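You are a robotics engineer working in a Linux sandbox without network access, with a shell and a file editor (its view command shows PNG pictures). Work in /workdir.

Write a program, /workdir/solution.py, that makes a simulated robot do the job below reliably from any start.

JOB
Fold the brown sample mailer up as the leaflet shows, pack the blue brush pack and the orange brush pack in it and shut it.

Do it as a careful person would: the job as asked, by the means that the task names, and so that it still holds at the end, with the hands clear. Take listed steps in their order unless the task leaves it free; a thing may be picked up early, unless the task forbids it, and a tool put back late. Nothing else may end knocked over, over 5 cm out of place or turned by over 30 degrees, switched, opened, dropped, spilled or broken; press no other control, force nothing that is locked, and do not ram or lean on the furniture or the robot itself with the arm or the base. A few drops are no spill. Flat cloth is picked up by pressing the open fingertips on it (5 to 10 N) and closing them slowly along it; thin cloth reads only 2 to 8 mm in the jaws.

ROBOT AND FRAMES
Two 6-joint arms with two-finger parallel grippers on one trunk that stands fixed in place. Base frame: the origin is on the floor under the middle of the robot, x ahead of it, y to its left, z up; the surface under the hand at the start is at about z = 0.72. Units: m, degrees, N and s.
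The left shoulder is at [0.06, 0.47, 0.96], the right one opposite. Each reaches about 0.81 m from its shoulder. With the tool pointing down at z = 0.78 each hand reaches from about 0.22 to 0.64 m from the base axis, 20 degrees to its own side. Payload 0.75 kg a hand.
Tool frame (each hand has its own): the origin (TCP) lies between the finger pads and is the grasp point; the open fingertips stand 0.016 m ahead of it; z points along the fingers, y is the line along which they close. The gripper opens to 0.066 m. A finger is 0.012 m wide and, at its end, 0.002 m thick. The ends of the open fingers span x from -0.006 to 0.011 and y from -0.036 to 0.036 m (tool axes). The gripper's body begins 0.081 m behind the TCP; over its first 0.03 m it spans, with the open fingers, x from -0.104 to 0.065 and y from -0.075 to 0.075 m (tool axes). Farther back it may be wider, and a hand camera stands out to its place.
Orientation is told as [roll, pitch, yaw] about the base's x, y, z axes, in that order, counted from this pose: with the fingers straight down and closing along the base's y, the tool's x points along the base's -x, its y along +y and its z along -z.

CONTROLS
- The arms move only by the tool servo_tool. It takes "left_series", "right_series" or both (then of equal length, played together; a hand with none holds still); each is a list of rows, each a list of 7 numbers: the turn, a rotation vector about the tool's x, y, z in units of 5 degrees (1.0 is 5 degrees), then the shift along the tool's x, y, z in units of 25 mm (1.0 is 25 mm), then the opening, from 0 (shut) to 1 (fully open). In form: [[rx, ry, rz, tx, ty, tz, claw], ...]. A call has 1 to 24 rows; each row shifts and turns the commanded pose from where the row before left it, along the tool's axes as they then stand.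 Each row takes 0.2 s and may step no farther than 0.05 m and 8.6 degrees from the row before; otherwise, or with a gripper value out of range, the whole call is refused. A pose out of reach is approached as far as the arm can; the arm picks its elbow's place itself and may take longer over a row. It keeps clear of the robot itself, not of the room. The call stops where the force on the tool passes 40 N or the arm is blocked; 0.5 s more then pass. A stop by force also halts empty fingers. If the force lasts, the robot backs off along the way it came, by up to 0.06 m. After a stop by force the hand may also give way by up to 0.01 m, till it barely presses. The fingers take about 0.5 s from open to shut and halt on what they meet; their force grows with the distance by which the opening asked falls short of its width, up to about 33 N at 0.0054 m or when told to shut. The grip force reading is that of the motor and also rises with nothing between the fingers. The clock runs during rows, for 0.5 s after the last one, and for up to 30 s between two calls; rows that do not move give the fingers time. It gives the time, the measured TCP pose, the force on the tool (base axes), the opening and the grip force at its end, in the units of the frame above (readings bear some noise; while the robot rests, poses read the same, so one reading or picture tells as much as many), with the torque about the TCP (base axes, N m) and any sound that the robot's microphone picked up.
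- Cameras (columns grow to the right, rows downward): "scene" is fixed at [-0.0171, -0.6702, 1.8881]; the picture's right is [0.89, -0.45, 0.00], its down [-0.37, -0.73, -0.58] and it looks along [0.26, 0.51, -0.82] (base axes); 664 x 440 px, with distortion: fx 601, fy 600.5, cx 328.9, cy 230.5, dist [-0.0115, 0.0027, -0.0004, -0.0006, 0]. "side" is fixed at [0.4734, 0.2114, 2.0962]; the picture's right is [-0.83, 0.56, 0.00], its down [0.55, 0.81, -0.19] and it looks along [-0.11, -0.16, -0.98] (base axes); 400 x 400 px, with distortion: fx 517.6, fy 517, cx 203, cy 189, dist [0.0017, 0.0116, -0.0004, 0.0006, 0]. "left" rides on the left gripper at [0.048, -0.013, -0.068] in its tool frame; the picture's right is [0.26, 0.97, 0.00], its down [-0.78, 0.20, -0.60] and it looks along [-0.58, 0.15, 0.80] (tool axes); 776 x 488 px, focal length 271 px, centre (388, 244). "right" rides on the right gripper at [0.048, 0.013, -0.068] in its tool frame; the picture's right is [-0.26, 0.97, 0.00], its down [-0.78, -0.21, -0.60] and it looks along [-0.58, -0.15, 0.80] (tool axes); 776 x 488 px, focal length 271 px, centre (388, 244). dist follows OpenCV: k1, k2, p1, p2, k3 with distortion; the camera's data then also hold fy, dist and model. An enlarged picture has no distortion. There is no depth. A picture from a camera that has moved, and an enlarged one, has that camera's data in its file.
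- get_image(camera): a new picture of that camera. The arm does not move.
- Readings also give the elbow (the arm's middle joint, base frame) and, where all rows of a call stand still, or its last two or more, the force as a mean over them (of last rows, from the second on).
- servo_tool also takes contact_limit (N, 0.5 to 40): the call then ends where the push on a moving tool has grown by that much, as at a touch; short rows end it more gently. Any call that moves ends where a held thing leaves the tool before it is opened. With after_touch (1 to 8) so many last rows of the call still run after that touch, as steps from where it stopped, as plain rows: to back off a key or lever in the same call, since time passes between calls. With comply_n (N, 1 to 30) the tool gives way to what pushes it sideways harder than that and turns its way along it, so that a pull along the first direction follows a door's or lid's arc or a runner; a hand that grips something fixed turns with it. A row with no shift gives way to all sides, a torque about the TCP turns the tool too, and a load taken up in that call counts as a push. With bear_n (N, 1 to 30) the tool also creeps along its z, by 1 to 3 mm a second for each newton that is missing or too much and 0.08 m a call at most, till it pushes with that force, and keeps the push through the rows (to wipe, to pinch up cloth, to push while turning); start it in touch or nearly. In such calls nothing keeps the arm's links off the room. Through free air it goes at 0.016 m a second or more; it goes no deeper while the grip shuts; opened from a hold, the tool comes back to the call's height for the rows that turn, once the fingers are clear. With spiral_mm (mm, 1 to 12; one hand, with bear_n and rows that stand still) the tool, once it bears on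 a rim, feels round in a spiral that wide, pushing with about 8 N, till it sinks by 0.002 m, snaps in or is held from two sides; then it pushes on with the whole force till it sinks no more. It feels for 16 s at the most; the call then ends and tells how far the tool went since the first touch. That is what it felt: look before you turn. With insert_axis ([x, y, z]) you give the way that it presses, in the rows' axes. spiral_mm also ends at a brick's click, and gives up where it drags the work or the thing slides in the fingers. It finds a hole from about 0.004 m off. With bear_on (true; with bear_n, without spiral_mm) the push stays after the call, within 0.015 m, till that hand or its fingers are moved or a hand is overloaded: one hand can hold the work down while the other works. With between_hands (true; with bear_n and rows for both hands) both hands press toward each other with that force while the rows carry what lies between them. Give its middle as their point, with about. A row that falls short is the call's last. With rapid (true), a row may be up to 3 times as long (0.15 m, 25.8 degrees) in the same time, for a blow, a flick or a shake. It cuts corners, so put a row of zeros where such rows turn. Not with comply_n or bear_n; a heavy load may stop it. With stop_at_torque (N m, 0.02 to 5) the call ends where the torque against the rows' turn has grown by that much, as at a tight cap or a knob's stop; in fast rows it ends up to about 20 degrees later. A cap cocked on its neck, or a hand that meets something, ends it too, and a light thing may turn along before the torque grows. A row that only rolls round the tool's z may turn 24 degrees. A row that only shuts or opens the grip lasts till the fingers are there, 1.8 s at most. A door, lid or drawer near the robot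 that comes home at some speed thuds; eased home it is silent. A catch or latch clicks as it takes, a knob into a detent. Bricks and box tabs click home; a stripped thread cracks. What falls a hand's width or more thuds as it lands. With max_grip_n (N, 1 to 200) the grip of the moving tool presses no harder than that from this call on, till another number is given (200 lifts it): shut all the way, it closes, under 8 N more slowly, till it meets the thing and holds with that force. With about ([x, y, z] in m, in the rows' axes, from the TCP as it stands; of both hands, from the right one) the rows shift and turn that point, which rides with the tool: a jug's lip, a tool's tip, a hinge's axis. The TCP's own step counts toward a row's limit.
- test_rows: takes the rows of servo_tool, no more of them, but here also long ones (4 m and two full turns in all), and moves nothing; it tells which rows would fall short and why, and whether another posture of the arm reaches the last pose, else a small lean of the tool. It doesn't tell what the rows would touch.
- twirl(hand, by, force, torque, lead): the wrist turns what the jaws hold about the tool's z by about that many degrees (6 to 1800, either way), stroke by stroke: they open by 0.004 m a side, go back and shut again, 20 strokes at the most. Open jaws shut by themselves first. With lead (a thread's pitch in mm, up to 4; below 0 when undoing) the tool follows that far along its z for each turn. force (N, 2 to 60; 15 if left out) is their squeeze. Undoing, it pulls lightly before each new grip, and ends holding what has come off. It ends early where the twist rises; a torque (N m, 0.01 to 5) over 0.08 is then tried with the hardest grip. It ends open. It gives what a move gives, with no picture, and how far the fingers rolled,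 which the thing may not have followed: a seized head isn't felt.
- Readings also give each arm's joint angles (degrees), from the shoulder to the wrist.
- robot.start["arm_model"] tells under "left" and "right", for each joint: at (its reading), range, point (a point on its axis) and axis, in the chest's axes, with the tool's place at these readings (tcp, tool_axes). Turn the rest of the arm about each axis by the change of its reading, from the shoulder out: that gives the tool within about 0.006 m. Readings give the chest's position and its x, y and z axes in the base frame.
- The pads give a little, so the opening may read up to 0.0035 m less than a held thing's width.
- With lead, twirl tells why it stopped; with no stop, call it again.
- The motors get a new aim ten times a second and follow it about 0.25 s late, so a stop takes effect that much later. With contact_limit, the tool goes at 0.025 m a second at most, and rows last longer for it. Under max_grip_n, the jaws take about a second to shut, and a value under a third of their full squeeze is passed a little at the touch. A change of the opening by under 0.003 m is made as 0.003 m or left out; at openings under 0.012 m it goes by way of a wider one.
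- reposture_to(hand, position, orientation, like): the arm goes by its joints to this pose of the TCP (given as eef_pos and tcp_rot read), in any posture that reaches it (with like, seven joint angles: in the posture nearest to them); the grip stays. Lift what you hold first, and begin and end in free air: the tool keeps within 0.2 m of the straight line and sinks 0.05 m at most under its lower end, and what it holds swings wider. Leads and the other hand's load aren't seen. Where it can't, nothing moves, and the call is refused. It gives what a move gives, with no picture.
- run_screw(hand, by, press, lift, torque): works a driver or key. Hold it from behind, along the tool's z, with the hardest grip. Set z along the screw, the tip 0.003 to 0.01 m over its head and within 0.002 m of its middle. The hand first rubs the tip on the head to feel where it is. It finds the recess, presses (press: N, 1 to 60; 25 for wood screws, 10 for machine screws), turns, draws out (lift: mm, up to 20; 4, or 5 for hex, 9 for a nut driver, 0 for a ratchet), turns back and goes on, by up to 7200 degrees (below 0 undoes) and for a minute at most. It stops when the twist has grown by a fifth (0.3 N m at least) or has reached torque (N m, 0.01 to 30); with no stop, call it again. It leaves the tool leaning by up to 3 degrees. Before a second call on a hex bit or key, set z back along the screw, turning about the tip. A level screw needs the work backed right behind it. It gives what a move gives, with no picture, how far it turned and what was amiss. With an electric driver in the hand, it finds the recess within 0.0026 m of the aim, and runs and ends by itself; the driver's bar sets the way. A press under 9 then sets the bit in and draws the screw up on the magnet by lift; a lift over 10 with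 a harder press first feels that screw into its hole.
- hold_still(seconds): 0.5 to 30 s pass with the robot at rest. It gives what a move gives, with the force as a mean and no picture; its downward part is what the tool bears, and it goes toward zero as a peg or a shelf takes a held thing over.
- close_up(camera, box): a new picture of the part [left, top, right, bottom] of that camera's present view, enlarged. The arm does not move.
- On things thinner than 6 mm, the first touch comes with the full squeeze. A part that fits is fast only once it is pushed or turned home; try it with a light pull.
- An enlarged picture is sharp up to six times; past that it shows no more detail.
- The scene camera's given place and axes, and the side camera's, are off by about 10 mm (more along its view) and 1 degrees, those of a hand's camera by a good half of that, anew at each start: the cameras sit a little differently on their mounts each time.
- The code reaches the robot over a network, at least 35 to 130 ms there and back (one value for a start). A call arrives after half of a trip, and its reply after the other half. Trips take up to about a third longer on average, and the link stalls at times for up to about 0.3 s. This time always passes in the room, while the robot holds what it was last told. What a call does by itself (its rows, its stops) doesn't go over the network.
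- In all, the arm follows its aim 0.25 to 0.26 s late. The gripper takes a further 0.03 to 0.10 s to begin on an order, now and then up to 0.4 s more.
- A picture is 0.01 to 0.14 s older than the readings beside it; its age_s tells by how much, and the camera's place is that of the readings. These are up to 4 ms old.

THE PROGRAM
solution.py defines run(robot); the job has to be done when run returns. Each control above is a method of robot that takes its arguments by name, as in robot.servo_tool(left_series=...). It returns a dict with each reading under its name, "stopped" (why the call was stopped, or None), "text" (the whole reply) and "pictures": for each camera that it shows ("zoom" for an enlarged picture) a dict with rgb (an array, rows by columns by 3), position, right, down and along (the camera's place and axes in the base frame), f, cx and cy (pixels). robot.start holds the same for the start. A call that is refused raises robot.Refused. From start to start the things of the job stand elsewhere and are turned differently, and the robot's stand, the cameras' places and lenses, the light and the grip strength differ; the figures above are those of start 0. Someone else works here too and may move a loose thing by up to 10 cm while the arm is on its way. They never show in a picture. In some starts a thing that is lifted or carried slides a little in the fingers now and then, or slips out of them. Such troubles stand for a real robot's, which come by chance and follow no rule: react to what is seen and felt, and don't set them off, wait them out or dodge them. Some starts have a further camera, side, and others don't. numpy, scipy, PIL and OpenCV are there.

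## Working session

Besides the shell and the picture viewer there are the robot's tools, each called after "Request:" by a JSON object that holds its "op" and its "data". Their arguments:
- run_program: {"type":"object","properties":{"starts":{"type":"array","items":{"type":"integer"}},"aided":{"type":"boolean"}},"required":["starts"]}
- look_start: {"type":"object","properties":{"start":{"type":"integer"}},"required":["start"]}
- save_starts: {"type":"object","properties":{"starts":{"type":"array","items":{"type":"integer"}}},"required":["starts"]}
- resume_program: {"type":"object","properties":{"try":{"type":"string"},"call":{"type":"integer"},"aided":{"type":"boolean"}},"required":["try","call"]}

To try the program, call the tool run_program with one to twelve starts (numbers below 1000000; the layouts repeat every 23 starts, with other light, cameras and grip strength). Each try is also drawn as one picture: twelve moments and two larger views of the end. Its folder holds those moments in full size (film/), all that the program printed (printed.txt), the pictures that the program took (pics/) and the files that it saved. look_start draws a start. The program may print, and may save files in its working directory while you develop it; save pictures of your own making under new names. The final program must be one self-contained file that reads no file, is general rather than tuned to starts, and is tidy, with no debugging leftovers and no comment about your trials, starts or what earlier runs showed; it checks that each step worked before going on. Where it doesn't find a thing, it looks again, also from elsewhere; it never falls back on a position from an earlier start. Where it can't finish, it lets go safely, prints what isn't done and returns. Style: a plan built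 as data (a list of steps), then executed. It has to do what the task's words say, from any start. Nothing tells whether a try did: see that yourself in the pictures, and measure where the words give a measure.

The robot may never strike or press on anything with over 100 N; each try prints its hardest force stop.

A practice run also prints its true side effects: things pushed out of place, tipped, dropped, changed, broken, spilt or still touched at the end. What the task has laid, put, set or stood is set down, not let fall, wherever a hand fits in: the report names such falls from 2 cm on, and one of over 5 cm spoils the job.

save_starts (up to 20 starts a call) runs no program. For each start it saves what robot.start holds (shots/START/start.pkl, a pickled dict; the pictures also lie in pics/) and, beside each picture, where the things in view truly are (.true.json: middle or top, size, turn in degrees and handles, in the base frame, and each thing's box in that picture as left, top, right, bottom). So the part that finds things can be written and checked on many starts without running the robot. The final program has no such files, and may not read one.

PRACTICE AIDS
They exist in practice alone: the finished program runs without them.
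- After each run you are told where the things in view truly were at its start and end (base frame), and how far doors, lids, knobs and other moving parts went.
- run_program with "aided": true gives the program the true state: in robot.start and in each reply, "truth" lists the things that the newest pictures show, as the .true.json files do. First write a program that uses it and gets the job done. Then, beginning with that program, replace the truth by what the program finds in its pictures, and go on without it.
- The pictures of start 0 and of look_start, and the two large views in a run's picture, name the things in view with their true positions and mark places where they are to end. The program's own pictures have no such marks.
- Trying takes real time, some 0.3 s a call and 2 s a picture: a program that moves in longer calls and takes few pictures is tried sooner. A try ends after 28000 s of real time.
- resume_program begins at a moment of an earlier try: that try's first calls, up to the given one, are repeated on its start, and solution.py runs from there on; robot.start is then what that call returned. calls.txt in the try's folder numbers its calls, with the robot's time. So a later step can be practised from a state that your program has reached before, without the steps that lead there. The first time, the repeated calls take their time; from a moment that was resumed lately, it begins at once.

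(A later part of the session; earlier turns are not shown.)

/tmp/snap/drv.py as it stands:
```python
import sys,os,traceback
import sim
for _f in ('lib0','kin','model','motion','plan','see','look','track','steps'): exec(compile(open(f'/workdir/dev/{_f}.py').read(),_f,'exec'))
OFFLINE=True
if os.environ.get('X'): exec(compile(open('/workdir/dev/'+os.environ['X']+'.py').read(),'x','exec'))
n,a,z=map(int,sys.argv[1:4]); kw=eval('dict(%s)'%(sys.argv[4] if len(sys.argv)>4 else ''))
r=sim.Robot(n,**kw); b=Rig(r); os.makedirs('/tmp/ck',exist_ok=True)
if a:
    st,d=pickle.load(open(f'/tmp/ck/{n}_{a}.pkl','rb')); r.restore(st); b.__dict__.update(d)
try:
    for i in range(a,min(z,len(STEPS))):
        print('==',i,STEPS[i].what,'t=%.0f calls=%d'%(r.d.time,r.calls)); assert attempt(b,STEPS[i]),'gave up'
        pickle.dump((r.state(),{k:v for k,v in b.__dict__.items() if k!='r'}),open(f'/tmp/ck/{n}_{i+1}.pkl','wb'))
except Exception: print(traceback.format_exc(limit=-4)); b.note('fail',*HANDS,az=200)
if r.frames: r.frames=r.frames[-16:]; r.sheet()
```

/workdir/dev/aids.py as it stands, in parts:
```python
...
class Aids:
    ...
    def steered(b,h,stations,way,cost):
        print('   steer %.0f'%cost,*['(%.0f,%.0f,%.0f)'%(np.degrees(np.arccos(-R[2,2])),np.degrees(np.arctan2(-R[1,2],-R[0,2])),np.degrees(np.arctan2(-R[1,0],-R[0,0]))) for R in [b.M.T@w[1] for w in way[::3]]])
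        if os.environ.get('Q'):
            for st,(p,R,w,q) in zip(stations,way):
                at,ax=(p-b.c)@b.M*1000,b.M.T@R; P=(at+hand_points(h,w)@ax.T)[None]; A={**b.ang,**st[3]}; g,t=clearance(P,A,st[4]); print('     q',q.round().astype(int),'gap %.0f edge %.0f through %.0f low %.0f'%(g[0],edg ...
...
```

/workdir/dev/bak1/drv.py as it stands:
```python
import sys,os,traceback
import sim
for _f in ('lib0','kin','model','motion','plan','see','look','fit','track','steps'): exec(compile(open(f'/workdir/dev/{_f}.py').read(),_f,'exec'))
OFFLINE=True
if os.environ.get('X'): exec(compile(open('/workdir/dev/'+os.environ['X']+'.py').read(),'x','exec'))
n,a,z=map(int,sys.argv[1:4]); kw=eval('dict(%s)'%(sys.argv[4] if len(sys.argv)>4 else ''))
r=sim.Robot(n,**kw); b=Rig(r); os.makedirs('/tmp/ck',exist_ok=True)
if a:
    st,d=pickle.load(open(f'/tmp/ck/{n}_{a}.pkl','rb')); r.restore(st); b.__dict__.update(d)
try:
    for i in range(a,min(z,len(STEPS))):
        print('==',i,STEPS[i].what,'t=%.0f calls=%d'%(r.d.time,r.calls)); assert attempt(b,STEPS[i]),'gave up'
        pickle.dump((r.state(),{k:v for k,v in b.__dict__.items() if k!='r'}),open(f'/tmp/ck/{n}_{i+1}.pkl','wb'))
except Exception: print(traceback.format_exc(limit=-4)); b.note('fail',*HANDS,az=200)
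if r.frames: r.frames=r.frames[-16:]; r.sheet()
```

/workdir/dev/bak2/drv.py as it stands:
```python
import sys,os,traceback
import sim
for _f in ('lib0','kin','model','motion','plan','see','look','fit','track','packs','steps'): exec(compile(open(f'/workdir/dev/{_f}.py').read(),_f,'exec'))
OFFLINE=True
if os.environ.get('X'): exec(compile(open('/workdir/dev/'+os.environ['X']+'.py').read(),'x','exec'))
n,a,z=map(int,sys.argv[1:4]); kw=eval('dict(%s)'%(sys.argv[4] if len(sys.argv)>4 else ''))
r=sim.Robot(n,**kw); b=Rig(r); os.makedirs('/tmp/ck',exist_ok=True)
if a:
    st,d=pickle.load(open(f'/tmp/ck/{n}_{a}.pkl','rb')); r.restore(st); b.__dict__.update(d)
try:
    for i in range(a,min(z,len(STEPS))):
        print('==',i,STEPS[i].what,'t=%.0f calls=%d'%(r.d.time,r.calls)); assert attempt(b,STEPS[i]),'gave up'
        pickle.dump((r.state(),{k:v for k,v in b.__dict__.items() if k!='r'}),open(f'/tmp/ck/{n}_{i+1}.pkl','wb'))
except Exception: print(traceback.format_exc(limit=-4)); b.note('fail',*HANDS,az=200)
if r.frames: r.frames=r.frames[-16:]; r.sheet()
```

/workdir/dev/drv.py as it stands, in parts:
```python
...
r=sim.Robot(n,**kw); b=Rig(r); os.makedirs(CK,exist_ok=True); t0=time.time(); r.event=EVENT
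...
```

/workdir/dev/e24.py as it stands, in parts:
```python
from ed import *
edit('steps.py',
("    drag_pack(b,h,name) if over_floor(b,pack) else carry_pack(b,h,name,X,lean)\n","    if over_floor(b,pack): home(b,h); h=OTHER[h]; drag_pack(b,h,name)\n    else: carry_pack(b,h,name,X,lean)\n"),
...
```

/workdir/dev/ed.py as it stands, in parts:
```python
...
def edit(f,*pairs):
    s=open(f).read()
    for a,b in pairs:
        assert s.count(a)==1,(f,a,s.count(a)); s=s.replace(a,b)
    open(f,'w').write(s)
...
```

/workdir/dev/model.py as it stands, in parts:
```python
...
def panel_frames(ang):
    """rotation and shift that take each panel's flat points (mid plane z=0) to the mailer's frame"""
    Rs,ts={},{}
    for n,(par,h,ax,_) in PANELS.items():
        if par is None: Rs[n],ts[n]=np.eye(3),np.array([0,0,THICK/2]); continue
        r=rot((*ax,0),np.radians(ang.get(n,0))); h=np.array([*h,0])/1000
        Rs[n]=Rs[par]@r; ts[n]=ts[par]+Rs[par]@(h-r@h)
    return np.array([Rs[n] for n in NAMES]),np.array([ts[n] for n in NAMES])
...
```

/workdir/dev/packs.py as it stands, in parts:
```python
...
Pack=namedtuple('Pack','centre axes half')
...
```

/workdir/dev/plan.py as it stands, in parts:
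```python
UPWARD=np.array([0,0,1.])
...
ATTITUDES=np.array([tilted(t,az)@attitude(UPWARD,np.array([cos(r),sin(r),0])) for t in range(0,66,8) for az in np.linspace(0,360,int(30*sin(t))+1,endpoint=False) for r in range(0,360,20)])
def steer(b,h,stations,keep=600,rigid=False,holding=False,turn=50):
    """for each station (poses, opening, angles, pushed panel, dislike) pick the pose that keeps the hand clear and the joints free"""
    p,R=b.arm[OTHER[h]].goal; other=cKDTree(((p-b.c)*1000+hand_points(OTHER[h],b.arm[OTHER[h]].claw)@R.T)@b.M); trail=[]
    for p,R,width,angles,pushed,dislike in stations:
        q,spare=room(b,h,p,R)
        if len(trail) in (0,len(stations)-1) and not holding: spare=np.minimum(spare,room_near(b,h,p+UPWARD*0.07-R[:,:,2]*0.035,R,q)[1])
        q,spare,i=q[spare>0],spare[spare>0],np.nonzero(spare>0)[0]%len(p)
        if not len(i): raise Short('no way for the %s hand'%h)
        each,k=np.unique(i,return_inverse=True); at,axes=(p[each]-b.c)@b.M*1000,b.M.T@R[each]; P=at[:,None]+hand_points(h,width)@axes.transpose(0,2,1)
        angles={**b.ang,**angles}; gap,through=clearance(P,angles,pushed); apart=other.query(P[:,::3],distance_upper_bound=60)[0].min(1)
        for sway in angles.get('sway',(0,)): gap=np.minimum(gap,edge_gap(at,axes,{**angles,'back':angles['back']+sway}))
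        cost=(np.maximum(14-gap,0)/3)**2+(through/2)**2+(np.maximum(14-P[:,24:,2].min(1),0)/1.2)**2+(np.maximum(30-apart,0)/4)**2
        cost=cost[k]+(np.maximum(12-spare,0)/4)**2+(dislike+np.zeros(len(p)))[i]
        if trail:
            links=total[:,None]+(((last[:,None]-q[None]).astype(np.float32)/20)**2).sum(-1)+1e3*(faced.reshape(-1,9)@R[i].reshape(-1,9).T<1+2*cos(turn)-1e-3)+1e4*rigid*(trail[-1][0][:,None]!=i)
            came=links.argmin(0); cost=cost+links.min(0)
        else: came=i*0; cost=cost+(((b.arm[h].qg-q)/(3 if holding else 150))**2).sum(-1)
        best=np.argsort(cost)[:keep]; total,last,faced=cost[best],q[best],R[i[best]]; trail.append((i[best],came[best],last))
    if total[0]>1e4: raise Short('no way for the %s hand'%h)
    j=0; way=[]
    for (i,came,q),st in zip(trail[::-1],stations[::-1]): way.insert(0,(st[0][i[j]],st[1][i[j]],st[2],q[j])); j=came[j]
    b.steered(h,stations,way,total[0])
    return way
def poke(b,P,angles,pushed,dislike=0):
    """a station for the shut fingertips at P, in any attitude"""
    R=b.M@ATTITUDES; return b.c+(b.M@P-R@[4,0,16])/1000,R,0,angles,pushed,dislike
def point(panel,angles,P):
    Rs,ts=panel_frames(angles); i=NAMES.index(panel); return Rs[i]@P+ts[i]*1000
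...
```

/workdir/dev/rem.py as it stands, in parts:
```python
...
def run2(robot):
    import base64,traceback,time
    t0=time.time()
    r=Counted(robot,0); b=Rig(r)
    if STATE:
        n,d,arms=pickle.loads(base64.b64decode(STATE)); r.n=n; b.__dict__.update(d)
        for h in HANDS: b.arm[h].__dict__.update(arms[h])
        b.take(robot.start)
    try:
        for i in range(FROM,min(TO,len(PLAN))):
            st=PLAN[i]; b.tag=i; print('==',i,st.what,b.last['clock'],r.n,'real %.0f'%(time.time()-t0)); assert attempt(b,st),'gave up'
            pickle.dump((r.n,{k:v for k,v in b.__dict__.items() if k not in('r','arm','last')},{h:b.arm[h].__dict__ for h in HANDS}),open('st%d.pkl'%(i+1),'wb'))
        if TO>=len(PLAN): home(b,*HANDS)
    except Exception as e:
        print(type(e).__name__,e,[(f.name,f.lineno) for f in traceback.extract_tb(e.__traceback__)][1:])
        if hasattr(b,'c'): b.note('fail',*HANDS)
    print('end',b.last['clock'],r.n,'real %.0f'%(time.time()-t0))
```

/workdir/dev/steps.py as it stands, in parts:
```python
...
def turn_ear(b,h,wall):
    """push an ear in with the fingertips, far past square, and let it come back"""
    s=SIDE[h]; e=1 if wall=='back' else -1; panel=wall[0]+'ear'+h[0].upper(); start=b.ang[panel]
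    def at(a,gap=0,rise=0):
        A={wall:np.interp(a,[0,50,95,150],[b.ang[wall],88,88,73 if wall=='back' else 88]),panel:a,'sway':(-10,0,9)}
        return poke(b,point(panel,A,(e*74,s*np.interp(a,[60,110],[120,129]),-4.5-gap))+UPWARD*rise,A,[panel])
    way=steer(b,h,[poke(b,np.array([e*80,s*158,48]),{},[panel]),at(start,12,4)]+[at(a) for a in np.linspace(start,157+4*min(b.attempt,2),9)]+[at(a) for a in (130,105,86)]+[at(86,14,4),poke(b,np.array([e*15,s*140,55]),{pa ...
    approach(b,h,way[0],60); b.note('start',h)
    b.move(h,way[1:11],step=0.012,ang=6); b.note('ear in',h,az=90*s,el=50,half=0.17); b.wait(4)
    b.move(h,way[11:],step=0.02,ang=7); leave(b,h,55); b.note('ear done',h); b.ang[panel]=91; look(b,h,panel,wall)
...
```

View /workdir/pics/m.png

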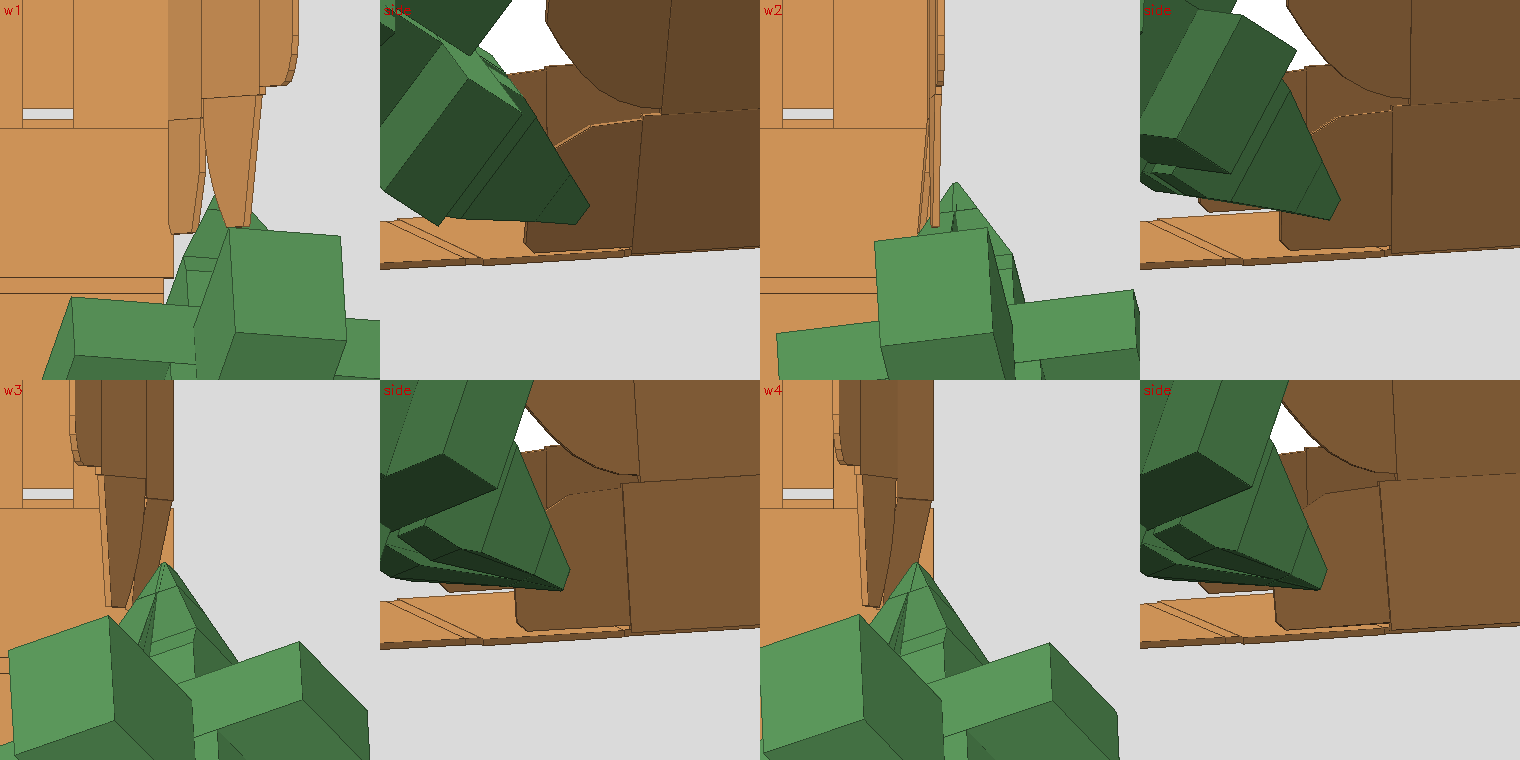

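```bash
cd /workdir/runs; for d in 057_* 056_*; do echo "$d: $(awk '/^== 5/{f=1} /^== 9/{f=0} f' $d/log.txt | grep -E "^(carried|ear in|stopped r|stopped l)" | sed -E 's/F\[[^]]*\] w[0-9]+//g; s/\|m.*//; s/(l|r)\[[^]]*\]//g' | tr -s ' ' | tr '\n' ';' | cut -c1-300)"; done; for d in 057_start5[135] 056_start25; do awk '/^== 6/{f=1} /^== 9/{f=0} f' $d/log.txt | grep steer | cut -c1-200; done
```

```text
057_start47: carried to [ 0.34 0.13 -4. ] front=88 back=83 ;stopped front=89 wingL=-1 outerL=1 bearR=19 wingR=53 outerR=-3 topR=2 innerR=1 ;ear in front=91 back=70 bearR=149 ;ear in fearR=156 ;ear in bearL=156 ;
057_start49: carried to [ 0.37 0.19 -24.002] front=88 back=78 ;stopped front=91 lid=-1 bearR=13 topR=1 ;ear in back=67 bearR=143 ;ear in fearR=160 ;ear in back=70 bearL=152 ;
057_start51: stopped ;stopped ;stopped ;stopped ;stopped ;
057_start53: carried to [0.35 0.14 0. ] front=86 back=81 outerR=0 ;ear in front=89 back=68 lid=-0 bearR=152 topR=1 ;ear in front=88 fearR=156 ;ear in bearL=153 ;
057_start55: carried to [ 0.345 0.12 -2. ] front=87 back=82 ;ear in front=88 back=72 bearR=145 topR=1 ;ear in fearR=148 ;ear in back=72 fearL=-1 bearL=143 ;
057_start56: carried to [0.345 0.12 0. ] front=87 back=82 ;ear in front=89 back=70 bearR=153 topR=1 ;ear in fearR=156 ;ear in back=70 fearL=6 bearL=154 ;
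057_start59: stopped front=72 ;carried to [0.345 0.12 0. ] front=87 back=84 ;ear in front=89 back=71 bearR=155 topR=1 ;ear in fearR=152 ;ear in bearL=157 ;
057_start60: carried to [0.345 0.12 0. ] front=87 back=83 ;ear in front=88 back=70 bearR=152 topR=1 ;ear in front=88 fearR=152 ;ear in front=89 fearL=-1 bearL=145 ;
057_start61: stopped ;stopped ;stopped ;stopped ;stopped ;
057_start63: carried to [0.345 0.12 0. ] front=87 back=83 ;ear in front=88 back=72 lid=-0 bearR=152 topR=1 ;ear in fearR=152 ;ear in bearL=156 ;
056_start23: carried to [0.345 0.12 0. ] front=87 back=81 ;ear in back=70 bearR=155 ;ear in front=86 fearR=157 ;ear in back=70 bearL=159 ;
056_start25: carried to [ 0.365 0.2 -24.002] front=87 back=80 ;stopped front=90 lid=-0 wingL=-1 bearR=16 topR=1 ;ear in back=69 bearR=157 ;ear in fearR=160 ;ear in bearL=153 ;
056_start27: carried to [0.345 0.12 0. ] front=87 ;ear in back=69 bearR=156 ;ear in fearR=157 ;ear in back=69 bearL=158 ;
056_start29: carried to [0.345 0.14 0. ] front=87 back=76 ;ear in back=66 bearR=154 ;ear in fearR=152 ;ear in bearL=152 ;
056_start31: carried to [ 0.365 0.12 -2. ] front=87 back=80 ;ear in front=88 back=70 bearR=157 ;ear in fearR=164 ;ear in bearL=148 ;
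056_start34: carried to [0.345 0.2 0. ] front=86 back=79 ;ear in back=67 bearR=149 ;ear in fearR=154 ;ear in back=72 bearL=150 ;
056_start40: 
056_start45: carried to [ 0.365 0.2 -26.002] front=88 back=80 ;stopped front=90 back=100 bearR=27 wingR=1 outerR=-2 topR=2 ;ear in back=69 bearR=156 ;ear in fearR=155 ;ear in bearL=154 topR=1 ;
   steer 61 (56,-101,81) (56,-101,113) (56,-115,91) (32,-158,43) (56,-115,56) (56,-115,91)
   steer 11 (56,-72,94) (56,-86,44) (56,-86,44) (56,-86,44) (48,-94,77) (48,-94,77)
   steer 7 (21,-106,-88)
   steer 61 (56,58,-152) (56,86,-135) (56,115,-116) (32,135,-157) (40,126,144) (48,125,171)
   steer 59 (56,-72,156) (56,-101,113) (56,-115,91) (32,-158,65) (56,-115,56) (56,-115,91)
   steer 10 (48,-94,13) (48,-94,29) (48,-94,50) (48,-94,77) (48,-94,106) (48,-94,106)
   steer 4 (21,-106,-88)
   steer 72 (56,144,16) (48,125,-63) (56,115,-116) (32,135,-175) (40,126,144) (48,125,171)
   steer 60 [36, 14, 20, 18, 18, 18, 18, 12, 8, 3, 0, 4, 11, 12, 23, 51] (48,-110,55) (56,-115,91) (56,-115,91) (56,-115,56) (56,-115,56) (56,-115,56)
   steer 6 [56, 53, 87] (21,106,88)
   steer 69 [41, 23, 21, 22, 23, 21, 14, 10, 7, 2, 0, 4, 10, 13, 23, 51] (56,-115,25) (56,-115,56) (56,-115,56) (56,-115,56) (56,-115,56) (56,-115,56)
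   steer 19 [19, 14, 22, 29, 27, 14, 23, 19, 13, 15, 11, 12, 16, 22, 23, 44] (64,-53,59) (48,-78,99) (48,-78,169) (48,-78,-176) (48,-78,169) (48,-78,151)
   steer 29 [19, 22, 89] (36,-98,94)
   steer 35 [40, 6, 15, 19, 18, 14, 11, 9, 9, 13, 13, 12, 6, 11, 19, 51] (48,94,30) (40,126,94) (40,126,118) (32,135,164) (40,126,-173) (48,125,-170)
```

```bash
pkill -f "seq 0 22"; pkill -f drv.py; cd /workdir/runs; for s in 55 53; do awk '/^== 1 /{f=1} /^== 2 /{f=0} f' 057_start$s/log.txt | grep -v -E "travel|stops so far|look#" | cut -c1-150 | head -48; echo; done
```

```text
== 1 fold the front wall up 69.8 42 real 152
   steer 8 (2,180,-90) (24,-0,-90)
pressed l[-79   0   1] F[ 4 -4 14] w61  |m [0 0] 0 t0 
bite l[-81   2   1] F[ 4 -3 17] w52  |m [-2  1] 0 t0 
rolled l[-71   2  23] F[-6  2 17] w50 front=51 |m [-2  1] 0 t0 
let go l[-54   2  58] F[ 0 -1 -1] w66 front=25 |m [-2  1] 0 t0 
   steer 27 (0,-180,-90) (10,0,-90) (40,-0,-90) (42,2,-88)
pressed l[-82  43   3] F[ 1 -3  8] w66  |m [ 0 -1] 0 t0 
crimp l[-81  43   3] F[-4  1 11] w60  |m [-2 -1] 0 t0 
crimp l[-80  43   3] F[-6  1 13] w55  |m [-2 -1] 0 t0 
  ! stopped in row 1 (left hand): the force on the tool passed its limit at 40 N (the readings are from after the stop); the commanded pose is now the
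   Short Short stopped in row 1 (left hand): the force on the tool passed its limit at 40 N (the readings are from after the stop); the commanded pose
stopped l[-77  42   5] F[0 0 2] w43 r[ -33 -512  334] F[1 2 1] w66 front=41 |m [-3 -1] 0 t0 
  stopped: stopped in row 1 (left hand): the force on the tool passed its limit at 40 N (the readings are from after the stop); the commanded pose is 
   steer 27 (0,-180,-90) (10,-0,-90) (40,-0,-90) (42,1,-89)
pressed l[-83  43   3] F[ 2 -4  9] w66 front=25 |m [ 0 -1] 1 t0 
crimp l[-82  44   3] F[-6  3 15] w58  |m [-2  0] 1 t0 
crimp l[-80  43   3] F[-8  1 14] w53 front=27 |m [-1  0] 1 t0 
  ! stopped in row 2 (left hand): the force on the tool passed its limit at 40 N (the readings are from after the stop); the commanded pose is now the
   Short Short stopped in row 2 (left hand): the force on the tool passed its limit at 40 N (the readings are from after the stop); the commanded pose
stopped l[-77  43   4] F[ 2 -1  0] w52 r[ -36 -511  333] F[0 0 1] w66 front=31 |m [ 1 -1] 1 t0 
  stopped: stopped in row 2 (left hand): the force on the tool passed its limit at 40 N (the readings are from after the stop); the commanded pose is 
   steer 27 (0,-180,-90) (10,0,-90) (40,0,-90) (42,1,-89)
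pressed l[-85  43   3] F[1 1 6] w66 front=26 |m [-1 -1] 0 t0 
crimp l[-82  43   3] F[-5  1 11] w59  |m [-2  0] 0 t0 
crimp l[-80  42   3] F[-6  2 14] w54  |m [-1  0] 1 t0 
crimp l[-78  42   3] F[-7  1 14] w49 front=34 |m [-1 -1] 1 t0 
  ! stopped in row 2 (left hand): the force on the tool passed its limit at 40 N (the readings are from after the stop); the commanded pose is now the
   Short Short stopped in row 2 (left hand): the force on the tool passed its limit at 40 N (the readings are from after the stop); the commanded pose
stopped l[-76  42   4] F[0 0 8] w44 r[  32 -331  496] F[ 0 -1  0] w66 front=40 |m [-1 -1] 0 t0 
  stopped: stopped in row 2 (left hand): the force on the tool passed its limit at 40 N (the readings are from after the stop); the commanded pose is 
   steer 27 (0,-180,-90) (10,0,-90) (40,-0,-90) (42,0,-90)
pressed l[-82  43   3] F[ 1 -1 12] w66 front=25 |m [0 0] -0 t0 
crimp l[-80  44   3] F[-7  1 14] w59  |m [-1  0] -0 t0 
crimp l[-79  44   3] F[-6  1 12] w54  |m [0 0] 1 t0 
  ! stopped in row 2 (left hand): the held thing left the tool; the commanded pose is now the measured one
crimp l[-77  43   4] F[-7  1 16] w48 front=35 |m [0 0] -0 t0 
crimp l[-73  43   4] F[-8  1 15] w42 front=43 |m [1 0] 1 t0 
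  ! stopped in row 3 (left hand): the held thing left the tool; the commanded pose is now the measured one
crimp l[-69  43   3] F[-2 -1  6] w35 front=53 |m [0 0] 1 t0 
  ! stopped in row 2 (left hand): the held thing left the tool; the commanded pose is now the measured one
crimp l[-66  43   3] F[-4  1 12] w27 front=62 |m [-2  0] 1 t0 
crimp l[-64  43   3] F[-9  3 17] w20 front=68 |m [-3  0] 1 t0 
crimp l[-60  43   3] F[-8  1 17] w14 front=74 |m [-3  0] 1 t0 
crimp l[-57  44   3] F[-7  1 13] w8 front=80 |m [-3  0] 1 t0 
crimp l[-54  44   3] F[-8  2 12] w2 front=89 |m [-3  0] 1 t0 
pinched l[-53  44   3] F[-7  3 13] w2  |m [-2  0] 1 t0 
carried to [ 0.335  0.18  -2.   ] l[-47  44   4] F[ 2  0 -1] w2 front=88 |m [4 1] 1 t0 

== 1 fold the front wall up 72.5 45 real 159
   steer 15 (2,-180,90) (24,0,90)
pressed l[-80   0   1] F[ 3  1 23] w60  |m [0 0] 0 t0 
bite l[-79  -1   1] F[ 3 -1 20] w51  |m [-1  0] 0 t0 
rolled l[-70  -1  23] F[-5  0 15] w50 front=51 |m [-1  0] 0 t0 
let go l[-53   0  56] F[-1  0 -1] w66 front=25 |m [0 0] 0 t0 
   steer 27 (0,-180,90) (10,0,90) (40,0,90) (42,10,100)
pressed l[-83  43   2] F[ 2 -2  9] w66  |m [-1  0] 0 t0 
crimp l[-82  43   3] F[-3 -1  7] w60  |m [-2  0] 0 t0 
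crimp l[-81  44   3] F[-8  0 11] w55  |m [-2  0] 0 t0 
crimp l[-78  43   3] F[-8  2 15] w51 front=31 |m [-1 -1] 0 t0 
  ! stopped in row 2 (left hand): the force on the tool passed its limit at 40 N (the readings are from after the stop); the commanded pose is now the
   Short Short stopped in row 2 (left hand): the force on the tool passed its limit at 40 N (the readings are from after the stop); the commanded pose
stopped l[-77  43   3] F[0 0 7] w48 r[ 251 -472  382] F[-1  0  0] w66 front=35 |m [-1 -1] 0 t0 
  stopped: stopped in row 2 (left hand): the force on the tool passed its limit at 40 N (the readings are from after the stop); the commanded pose is 
   steer 28 (0,-180,90) (10,-0,90) (40,-0,90) (42,10,100)
pressed l[-81  41   2] F[ 1 -1  5] w66 front=26 |m [0 0] 1 t0 
crimp l[-81  42   2] F[-2 -2  7] w60  |m [-2  1] 1 t0 
crimp l[-80  42   3] F[-6  0 11] w55  |m [-2  1] 1 t0 
crimp l[-78  42   3] F[-9  0 15] w50 front=31 |m [-1  1] 1 t0 
  ! stopped in row 3 (left hand): the held thing left the tool; the commanded pose is now the measured one
crimp l[-74  42   3] F[-4  0 11] w45 front=40 |m [0 0] 1 t0 
  ! stopped in row 3 (left hand): the held thing left the tool; the commanded pose is now the measured one
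crimp l[-72  42   3] F[-5  1 11] w39 front=48 |m [-1  0] 1 t0 
  ! stopped in row 3 (left hand): the held thing left the tool; the commanded pose is now the measured one
crimp l[-68  42   2] F[-4  2  8] w33 front=56 |m [-2  1] 1 t0 
  ! stopped in row 3 (left hand): the held thing left the tool; the commanded pose is now the measured one
crimp l[-66  42   3] F[-4  0  8] w26 front=62 |m [-3  0] 1 t0 
  ! stopped in row 2 (left hand): the held thing left the tool; the commanded pose is now the measured one
crimp l[-63  42   2] F[-4  0  8] w18 front=70 |m [-4  0] 1 t0 
crimp l[-61  42   2] F[-5  2 10] w11 front=77 |m [-5  1] 1 t0 
crimp l[-58  42   2] F[-7  0 11] w4 front=84 |m [-6  1] 1 t0 
pinched l[-55  42   2] F[-6  1 11] w2 front=90 |m [-4  0] 1 t0 
carried to [ 0.335  0.18  -2.   ] l[-50  42   3] F[-1  3  2] w2 front=88 |m [2 1] 1 t1 
   steer 14 (0,-180,90) (0,-180,90) (10,-0,90)
over l[-40  43   7] F[-5  1  9] w10 front=124 |m [ 8 -1] 1 t0 
off l[-52  43   2] F[ 3 -2  2] w41 front=71 |m [12 -1] 1 t0 
```

```bash
cd /workdir/runs; for s in 61 60; do awk '/^== 2 /{f=1} /^== 5 /{f=0} f' 057_start$s/log.txt | grep -v -E "travel|stops so far" | cut -c1-170 | head -44; echo; done
```

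```text
== 2 lift a back ear 172.3 100 real 422
   look#104 v1 hit 0.97/117 err [ 1.4  0.3 -0.3]  glance
   steer 5 (3,90,0) (22,-90,0)
pressed l[ 81 115   2] F[ 6 -3 21] w55  |m [-1  0] 0 t0 
bite l[ 80 112   2] F[ 6 -4 20] w49  |m [-2  0] 0 t0 
rolled l[ 80 107  20] F[-4  3 20] w43 bearL=48 |m [-2  0] 0 t0 
let go l[80 90 53] F[-1  2 -2] w66 bearL=23 |m [-1  0] 0 t0 
   look#122 v1 hit 0.98/189 err [ 0.9  0.1 -0.5] bearL 23-1  
== 3 raise the back wall 222.2 122 real 540
before l[ 96 136  35] F[-3  1  2] w66  |m [-1  0] 1 t0 
ear gripped l[97 97 16] F[-2 -2  0] w2 bearL=44 outerR=1 |m [-1  0] 1 t2 
roll l[ 37 102  47] F[ 0 -6 -1] w3 back=97 bearL=-2 outerL=1 outerR=-4 innerR=2 |m [-8 -1] 3 t1 
rest l[ 67 102  42] F[ 2  0 -3] w40 back=48 bearL=12 outerR=-1 innerR=0 |m [-7  0] 2 t0 
   look#139 v1 hit 0.93/160 moved [-4  0  1] err [ 2.9 -0.3 -0.5] back 48+0 bearL 12-0  
== 4 crease the back wall 268.3 139 real 655
wall gripped l[87 80 41] F[ 1  1 -2] w2 bearL=6 |m [-3  0] 0 t0 
roll l[25 79 50] F[-1  3  8] w2 back=119 bearL=5 outerL=-1 topL=1 outerR=0 |m [-2  0] 0 t0 
open l[ 0 84 38] F[1 1 0] w50 back=108 bearL=6 outerL=-0 |m [-14  -1] 3 t0 
push l[-6 84 24] F[2 1 2] w50 back=90 |m [-30  -4] 7 t0 
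pressed l[-13  85  15] F[ 5  1 16] w48  |m [-35  -5] 9 t0 
off l[40 83 52] F[-2  0  1] w55 back=58 wingL=2 |m [-36  -5] 9 t0 
   look#160 v1 hit 0.98/152 moved [-33  -5   9] err [ 3.1 -1.1 -0.7] front 73-3 back 58+2 lid -0-3 bearL 7-6 OFF 
   look#163 v2 hit 0.97/330 moved [-33  -5   9] err [ 3.1 -1.2 -0.6] front 73-2 back 58+1 lid -0-1  
  not yet
wall gripped l[79 80 47] F[-2  2  3] w2  |m [-3  1] 1 t0 
roll l[25 80 50] F[0 3 7] w2 back=119 outerL=-2 |m [-2  1] 1 t0 
open l[ 1 85 39] F[ 0  0 -1] w50 back=110 outerL=-0 |m [-12   0] 3 t0 
push l[-5 84 27] F[4 0 5] w51 back=119 bearL=2 |m [-13   0] 4 t0 
pressed l[-15  85  17] F[ 5  0 18] w51 back=140 bearL=-8 bearR=-8 |m [-14   1] 4 t0 
off l[39 84 52] F[-2  0  2] w55 back=82 bearL=-2 bearR=-1 |m [-15   0] 4 t0 
   look#183 v1 hit 0.88/139 moved [-13  -3   4] err [ 1.6 -1.4  0.1] front 72-0 back 82+0 lid 1+0  
   look#187 v2 hit 0.93/299 moved [-14  -3   4] err [ 1.5 -1.  -0. ] front 72-1 back 82+0 lid 1+0  

== 2 lift a back ear 211.2 117 real 531
   look#121 v1 hit 0.99/107 err [ 0.4 -1.8  0.1]  glance
   steer 5 (3,90,-0) (22,-90,-0)
pressed l[ 81 115   1] F[ 9 -6 18] w55  |m [-1  3] -0 t0 
bite l[ 80 114   2] F[ 7 -5 19] w48  |m [-1  3] -0 t0 
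rolled l[ 80 108  20] F[-2  3 19] w44 bearL=47 |m [-1  3] 1 t0 
let go l[80 92 55] F[ 0  1 -2] w66 bearL=23 |m [-1  3] -0 t0 
   look#139 v1 hit 0.98/183 err [ 0.7 -2.2  0.1] bearL 23-1  
== 3 raise the back wall 263.0 139 real 647
before l[ 98 135  35] F[ 3  0 -1] w66  |m [-1  1] -0 t0 
ear gripped l[98 99 15] F[-4  0  1] w2 bearL=44 |m [0 1] -0 t1 
roll l[ 40 103  47] F[ 0 -5 -2] w2 back=100 bearL=-2 outerR=-3 innerR=1 |m [-3  2] 1 t1 
rest l[ 70 103  44] F[ 2 -1 -3] w40 back=50 bearL=12 outerR=-1 |m [-2  2] 1 t0 
   look#159 v1 hit 0.93/166 err [ 0.6 -2.  -0.5] back 50+0 bearL 12-0  
== 4 crease the back wall 311.3 159 real 764
wall gripped l[87 80 45] F[ 3  0 -1] w2 bearL=6 |m [-1  2] 0 t0 
roll l[25 79 52] F[-1  1  5] w2 back=118 bearL=5 outerL=-1 topL=1 outerR=0 innerR=0 |m [-1  2] 0 t0 
open l[ 2 85 40] F[0 0 1] w51 back=116 |m [-4  2] 1 t0 
push l[-3 85 27] F[3 1 3] w51 back=129 bearL=1 outerL=-0 |m [-5  1] 1 t0 
pressed l[-11  87  18] F[ 5 -1 14] w52 back=145 bearL=-20 bearR=-19 |m [-5  1] 1 t0 
off l[40 85 52] F[-2  0  0] w56 back=86 bearL=-2 bearR=-8 |m [-6  1] 1 t0 
   look#182 v1 hit 0.94/127 moved [-5  1  1] err [ 0.6 -0.4 -0.3] front 72-2 back 86+1 lid 1-1  
   look#186 v2 hit 0.87/268 moved [-5 -1  1] err [ 1.1 -1.6 -0.1] front 72-1 back 86-0 lid 1+1  
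```

```bash
cd /workdir/runs; for d in 057_* 056_*; do echo "$d: $(awk '/^== 4/{f=1} /^== 5/{f=0} f' $d/log.txt | grep -E "^(roll|open|push|pressed|off)" | sed -E 's/ l\[[^]]*\]//; s/ w[0-9]+//; s/(lid|bear.|front|tuck|wing.|outer.|top.|inner.|fear.)=[-0-9]* *//g; s/ t0//' | tr -s ' ' | tr '\n' ';' | cut -c1-330)"; done
```

```text
057_start47: roll F[-2 1 7] back=118 |m [-2 1] 1 ;open F[2 0 1] back=116 |m [-4 1] 1 ;push F[1 1 4] back=134 |m [-4 1] 1 ;pressed F[ 3 1 17] back=147 |m [-5 1] 1 ;off F[-2 -1 1] back=87 |m [-5 0] 1 ;
057_start49: roll F[-2 3 9] back=118 |m [-1 -1] 1 ;open F[ 1 -1 0] back=113 |m [-7 -2] 2 ;push F[4 0 5] back=124 |m [-9 -2] 3 ;pressed F[ 5 2 18] back=139 |m [-9 -2] 3 ;off F[-3 0 2] back=81 |m [-13 -2] 4 ;
057_start51: roll F[ 2 -1 2] back=118 |m [ 0 -1] 0 ;open F[1 1 0] back=109 |m [-9 -2] 2 ;push F[3 0 3] back=118 |m [-11 -3] 3 ;pressed F[ 5 0 14] back=140 |m [-11 -3] 3 ;off F[-3 0 1] back=82 |m [-14 -3] 4 ;
057_start53: roll F[0 1 6] back=118 |m [-1 0] 1 ;open F[1 1 1] back=112 |m [-8 -1] 3 ;push F[4 0 5] back=122 |m [-9 -1] 3 ;pressed F[ 7 1 16] back=144 |m [-10 -1] 3 ;off F[-3 0 1] back=84 |m [-11 -1] 4 ;
057_start55: roll F[-1 -1 8] back=118 |m [-1 0] 0 ;open F[ 2 -1 0] back=116 |m [-4 -1] 1 ;push F[3 1 4] back=131 |m [-5 -1] 1 ;pressed F[ 8 -3 14] back=145 |m [-8 -1] 2 ;off F[-2 -1 1] back=86 |m [-8 -1] 2 ;
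057_start56: roll F[-2 3 8] back=118 |m [ 0 -2] 0 ;open F[1 0 1] back=115 |m [-5 -2] 1 ;push F[3 1 5] back=128 |m [-6 -2] 1 ;pressed F[ 6 -2 13] back=143 |m [-6 -2] 1 ;off F[-3 -1 2] back=84 |m [-8 -2] 2 ;
057_start59: roll F[-2 0 8] back=119 |m [2 0] 0 ;open F[0 0 0] back=118 |m [-2 -1] 0 ;push F[ 4 -2 3] back=133 |m [-2 -1] 1 ;pressed F[ 5 -1 11] back=145 |m [-4 -1] 1 ;off F[-4 0 2] back=86 |m [-5 -1] 1 ;
057_start60: roll F[-1 1 5] back=118 |m [-1 2] 0 ;open F[0 0 1] back=116 |m [-4 2] 1 ;push F[3 1 3] back=129 |m [-5 1] 1 ;pressed F[ 5 -1 14] back=145 |m [-5 1] 1 ;off F[-2 0 0] back=86 |m [-6 1] 1 ;
057_start61: roll F[-1 3 8] back=119 |m [-2 0] 0 ;open F[1 1 0] back=108 |m [-14 -1] 3 ;push F[2 1 2] back=90 |m [-30 -4] 7 ;pressed F[ 5 1 16] |m [-35 -5] 9 ;off F[-2 0 1] back=58 |m [-36 -5] 9 ;roll F[0 3 7] back=119 |m [-2 1] 1 ;open F[ 0 0 -1] back=110 |m [-12 0] 3 ;push F[4 0 5] back=119 |m [-13 0] 4 ;pressed F[ 5 0 18] back=140 |m [-14
057_start63: roll F[-3 4 10] back=118 |m [ 0 -1] 0 ;open F[2 0 0] |m [-2 -1] 0 ;push F[2 2 6] back=134 |m [-3 -1] 1 ;pressed F[ 3 1 16] back=146 |m [-3 -1] 1 ;off F[-2 1 1] back=87 |m [-3 -1] 1 ;
056_start23: roll F[-3 4 13] back=119 |m [3 0] -1 ;open F[ 1 -1 1] |m [0 0] -1 ;push F[2 2 7] back=135 |m [0 0] -1 ;pressed F[ 4 0 13] back=144 |m [0 0] -1 ;off F[-2 0 2] back=85 |m [-1 0] 0 ;
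056_start25: roll F[-4 4 11] back=119 |m [1 0] -0 ;open F[2 0 2] |m [0 0] -0 ;push F[2 0 5] back=135 |m [0 0] -0 ;pressed F[ 5 2 13] back=143 |m [-1 0] -0 ;off F[-3 0 1] back=84 |m [-3 0] 1 ;
056_start27: roll F[-2 3 8] back=119 |m [2 0] 1 ;open F[0 0 0] back=120 |m [0 0] 1 ;push F[2 1 6] back=135 |m [ 0 -1] 1 ;pressed F[ 5 0 12] back=143 |m [ 0 -1] 1 ;off F[-3 0 2] back=84 |m [-1 -1] 2 ;
056_start29: roll F[1 0 6] back=120 |m [0 0] 0 ;open F[1 1 1] back=115 |m [-4 -1] 1 ;push F[3 0 5] back=130 |m [-6 -1] 2 ;pressed F[ 7 -2 13] back=138 |m [-6 -1] 2 ;off F[-3 0 2] back=80 |m [-11 -1] 3 ;
056_start31: roll F[1 0 4] back=118 |m [-1 0] -0 ;open F[ 1 -1 2] |m [-3 -1] 1 ;push F[1 1 5] back=134 |m [-3 -1] 1 ;pressed F[6 0 9] back=143 |m [-3 -1] 1 ;off F[-3 0 1] back=84 |m [-5 -1] 1 ;
056_start34: roll F[ 1 -5 5] back=120 |m [1 0] 0 ;open F[0 0 1] |m [-2 0] 1 ;push F[2 0 6] back=135 |m [-2 0] 1 ;pressed F[ 6 1 10] back=142 |m [-3 0] 1 ;off F[-3 -1 2] back=84 |m [-4 0] 1 ;
056_start40: 
056_start45: roll F[0 0 6] back=118 |m [-1 0] -1 ;open F[1 0 0] back=117 |m [-2 0] -1 ;push F[ 3 -2 5] back=134 |m [-2 0] 0 ;pressed F[ 4 2 10] back=143 |m [-3 -1] 0 ;off F[-2 0 1] back=84 |m [-4 0] 0 ;
```

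```bash
cd /workdir/dev; mkdir -p bak3; cp *.py bak3/; cat ed.py; cat all.sh; ls /tmp/ck | grep _6.pkl | tr '\n' ' '
python3 - <<'E'
from ed import *
edit('plan.py',("+1e4*rigid*(trail[-1][0][:,None]!=i)","+1e4*(rigid*(trail[-1][0][:,None]!=i)|(abs(last[:,None,3]-q[:,3])>turn+70))"))
edit('steps.py',("""        return poke(b,point(panel,A,(e*74,s*np.interp(a,[60,110],[120,129]),-4.5-gap))+UPWARD*rise,A,[panel])
""","""        behind=ATTITUDES[:,:,2]@panel_frames(A)[0][NAMES.index(panel)][:,2]
        return poke(b,point(panel,A,(e*np.interp(a,[40,110],[68,74]),s*128,-4.5-gap))+UPWARD*rise,A,[panel],(np.maximum(0.35-behind,0)/0.1)**2*(wall=='back' and a<50))
"""),("poke(b,np.array([e*80,s*158,48]),{},[panel])","poke(b,np.array([e*84,s*158,48]),{},[panel])"))
edit('aids.py',("np.degrees(np.arccos(-R[2,2]))","np.degrees(np.arccos(min(1,-R[2,2])))"))
edit('rem.py',("            pickle.dump((r.n,{k:v for k,v in b.__dict__.items() if k not in('r','arm','last')},","            pickle.dump((r.n,{k:{n:tuple(p) for n,p in v.items()} if k=='packs' else v for k,v in b.__dict__.items() if k not in('r','arm','last','load')},"),
 ("b.__dict__.update(d)\n","b.__dict__.update(d); b.packs={n:Pack(*p) for n,p in b.packs.items()}\n"))
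E
Q=1 NOSAVE=1 W=200 ./f.sh 0 6 7; NOSAVE=1 W=200 ./f.sh 2 6 7
```

```text
import re
def edit(f,*pairs):
    s=open(f).read()
    for a,b in pairs:
        assert s.count(a)==1,(f,a,s.count(a)); s=s.replace(a,b)
    open(f,'w').write(s)
def cut(f,start,end,new=''):
    s=open(f).read(); i=s.index(start); k=s.index(end,i) if end else len(s); open(f,'w').write(s[:i]+new+s[k:])
#!/bin/bash
# all.sh from to "grep pattern" kw layouts...
a=$1; z=$2; pat=$3; kw=$4; shift 4; mkdir -p /tmp/out
printf '%s\n' "$@" | OMP_NUM_THREADS=1 xargs -P${P:-2} -I{} sh -c "python3 drv.py {} $a $z '$kw' > /tmp/out/{}.txt 2>&1"
for n in "$@"; do
 if grep -qE "^fail" /tmp/out/$n.txt; then echo "$n: $(grep '^==' /tmp/out/$n.txt | tail -1 | cut -d' ' -f2-5) $(grep -E '^(Short|Runt|.*Error)' /tmp/out/$n.txt | tail -1 | cut -c1-90) $(grep -oE 'File "steps", line [0-9]+' /tmp/out/$n.txt | tail -1| cut -d' ' -f4)"; fi
 grep -E "^($pat)" /tmp/out/$n.txt | sed "s/^/$n: /;s/F\[[^]]*\]//" | cut -c1-${W:-130}; done; echo finished
0_6.pkl 10_6.pkl 11_6.pkl 12_6.pkl 13_6.pkl 14_6.pkl 15_6.pkl 16_6.pkl 17_6.pkl 18_6.pkl 19_6.pkl 1_6.pkl 20_6.pkl 21_6.pkl 22_6.pkl 2_6.pkl 3_6.pkl 4_6.pkl 5_6.pkl 6_6.pkl 7_6.pkl 8_6.pkl 9_6.pkl == 6 turn the right back ear in t=209 calls=111 real 0
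   steer 73 (56,-72,94) (56,-72,94) (48,-110,-6) (24,-166,-61) (40,-126,-24) (48,-110,-6)
     q [  32   53   79   71   59 -114] gap 46 edge 66 through 0 low 46
     q [  36   58   74   73   56 -114] gap 16 edge 22 through 0 low 16
     q [  36   57   78   75   55 -116] gap 14 edge 19 through 0 low 14
     q [  37   55   81   77   53 -118] gap 17 edge 17 through 0 low 17
     q [  41   50   95   98   41 -103] gap 15 edge 18 through 0 low 15
     q [ 52  43 103 132  19 -96] gap 17 edge 17 through 0 low 22
     q [ 53  44 102 133  18 -76] gap 20 edge 23 through 0 low 20
     q [ 54  44 100 132  16 -73] gap 13 edge 11 through 0 low 22
     q [ 67  49  77 141 -36 -45] gap 6 edge 16 through 0 low 56
     q [ 65  56  60 156 -51 -41] gap 16 edge 21 through 0 low 67
     q [ 65  59  54 157 -53 -44] gap 13 edge 14 through 0 low 65
     q [ 67  51  74 143 -37 -27] gap 15 edge 13 through 0 low 61
     q [ 60  44  94 117  -5 -38] gap 12 edge 13 through 0 low 41
     q [ 54  44 101 133  17 -75] gap 19 edge 18 through 0 low 21
     q [ 53  42 104 133  18 -77] gap 25 edge 32 through 0 low 25
     q [ 50  35 111 129  19 -74] gap 53 edge 70 through 0 low 53
start r[  84 -158   48] F[0 0 0] w0  |m [0 0] 0 t0 
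ear in r[ 39 -59  26] F[-1 -2  0] w0 back=56 bearR=147 |m [0 0] 0 t0 R.tipp>bearR:8 R.finp>bearR:10
ear done r[  15 -140  110] F[0 0 0] w0 back=74 bearR=87 |m [0 0] 0 t0 R.tipp>bearR:2
== 6 turn the right back ear in t=228 calls=121 real 0
   steer 74 (56,-58,118) (56,-58,118) (56,-115,91) (56,-115,56) (56,-115,56) (56,-115,91)
start r[  84 -158   48] F[0 0 0] w0  |m [0 0] 0 t0 
ear in r[ 39 -57  28] F[ 0 -3  1] w0 back=72 lid=0 fearR=-4 bearR=153 topR=0 |m [1 0] 0 t0 R.cam>blue:16 R.tipp>bearR:4 R.finp>bearR:7 R.tipm>bearR:4 R.cam>fearR:1
ear done r[  15 -140  110] F[0 0 0] w0 back=80 fearR=-1 bearR=91 |m [0 1] 0 t0 R.cam>fearR:1 R.tipm>bearR:2 R.tipp>bearR:1
```

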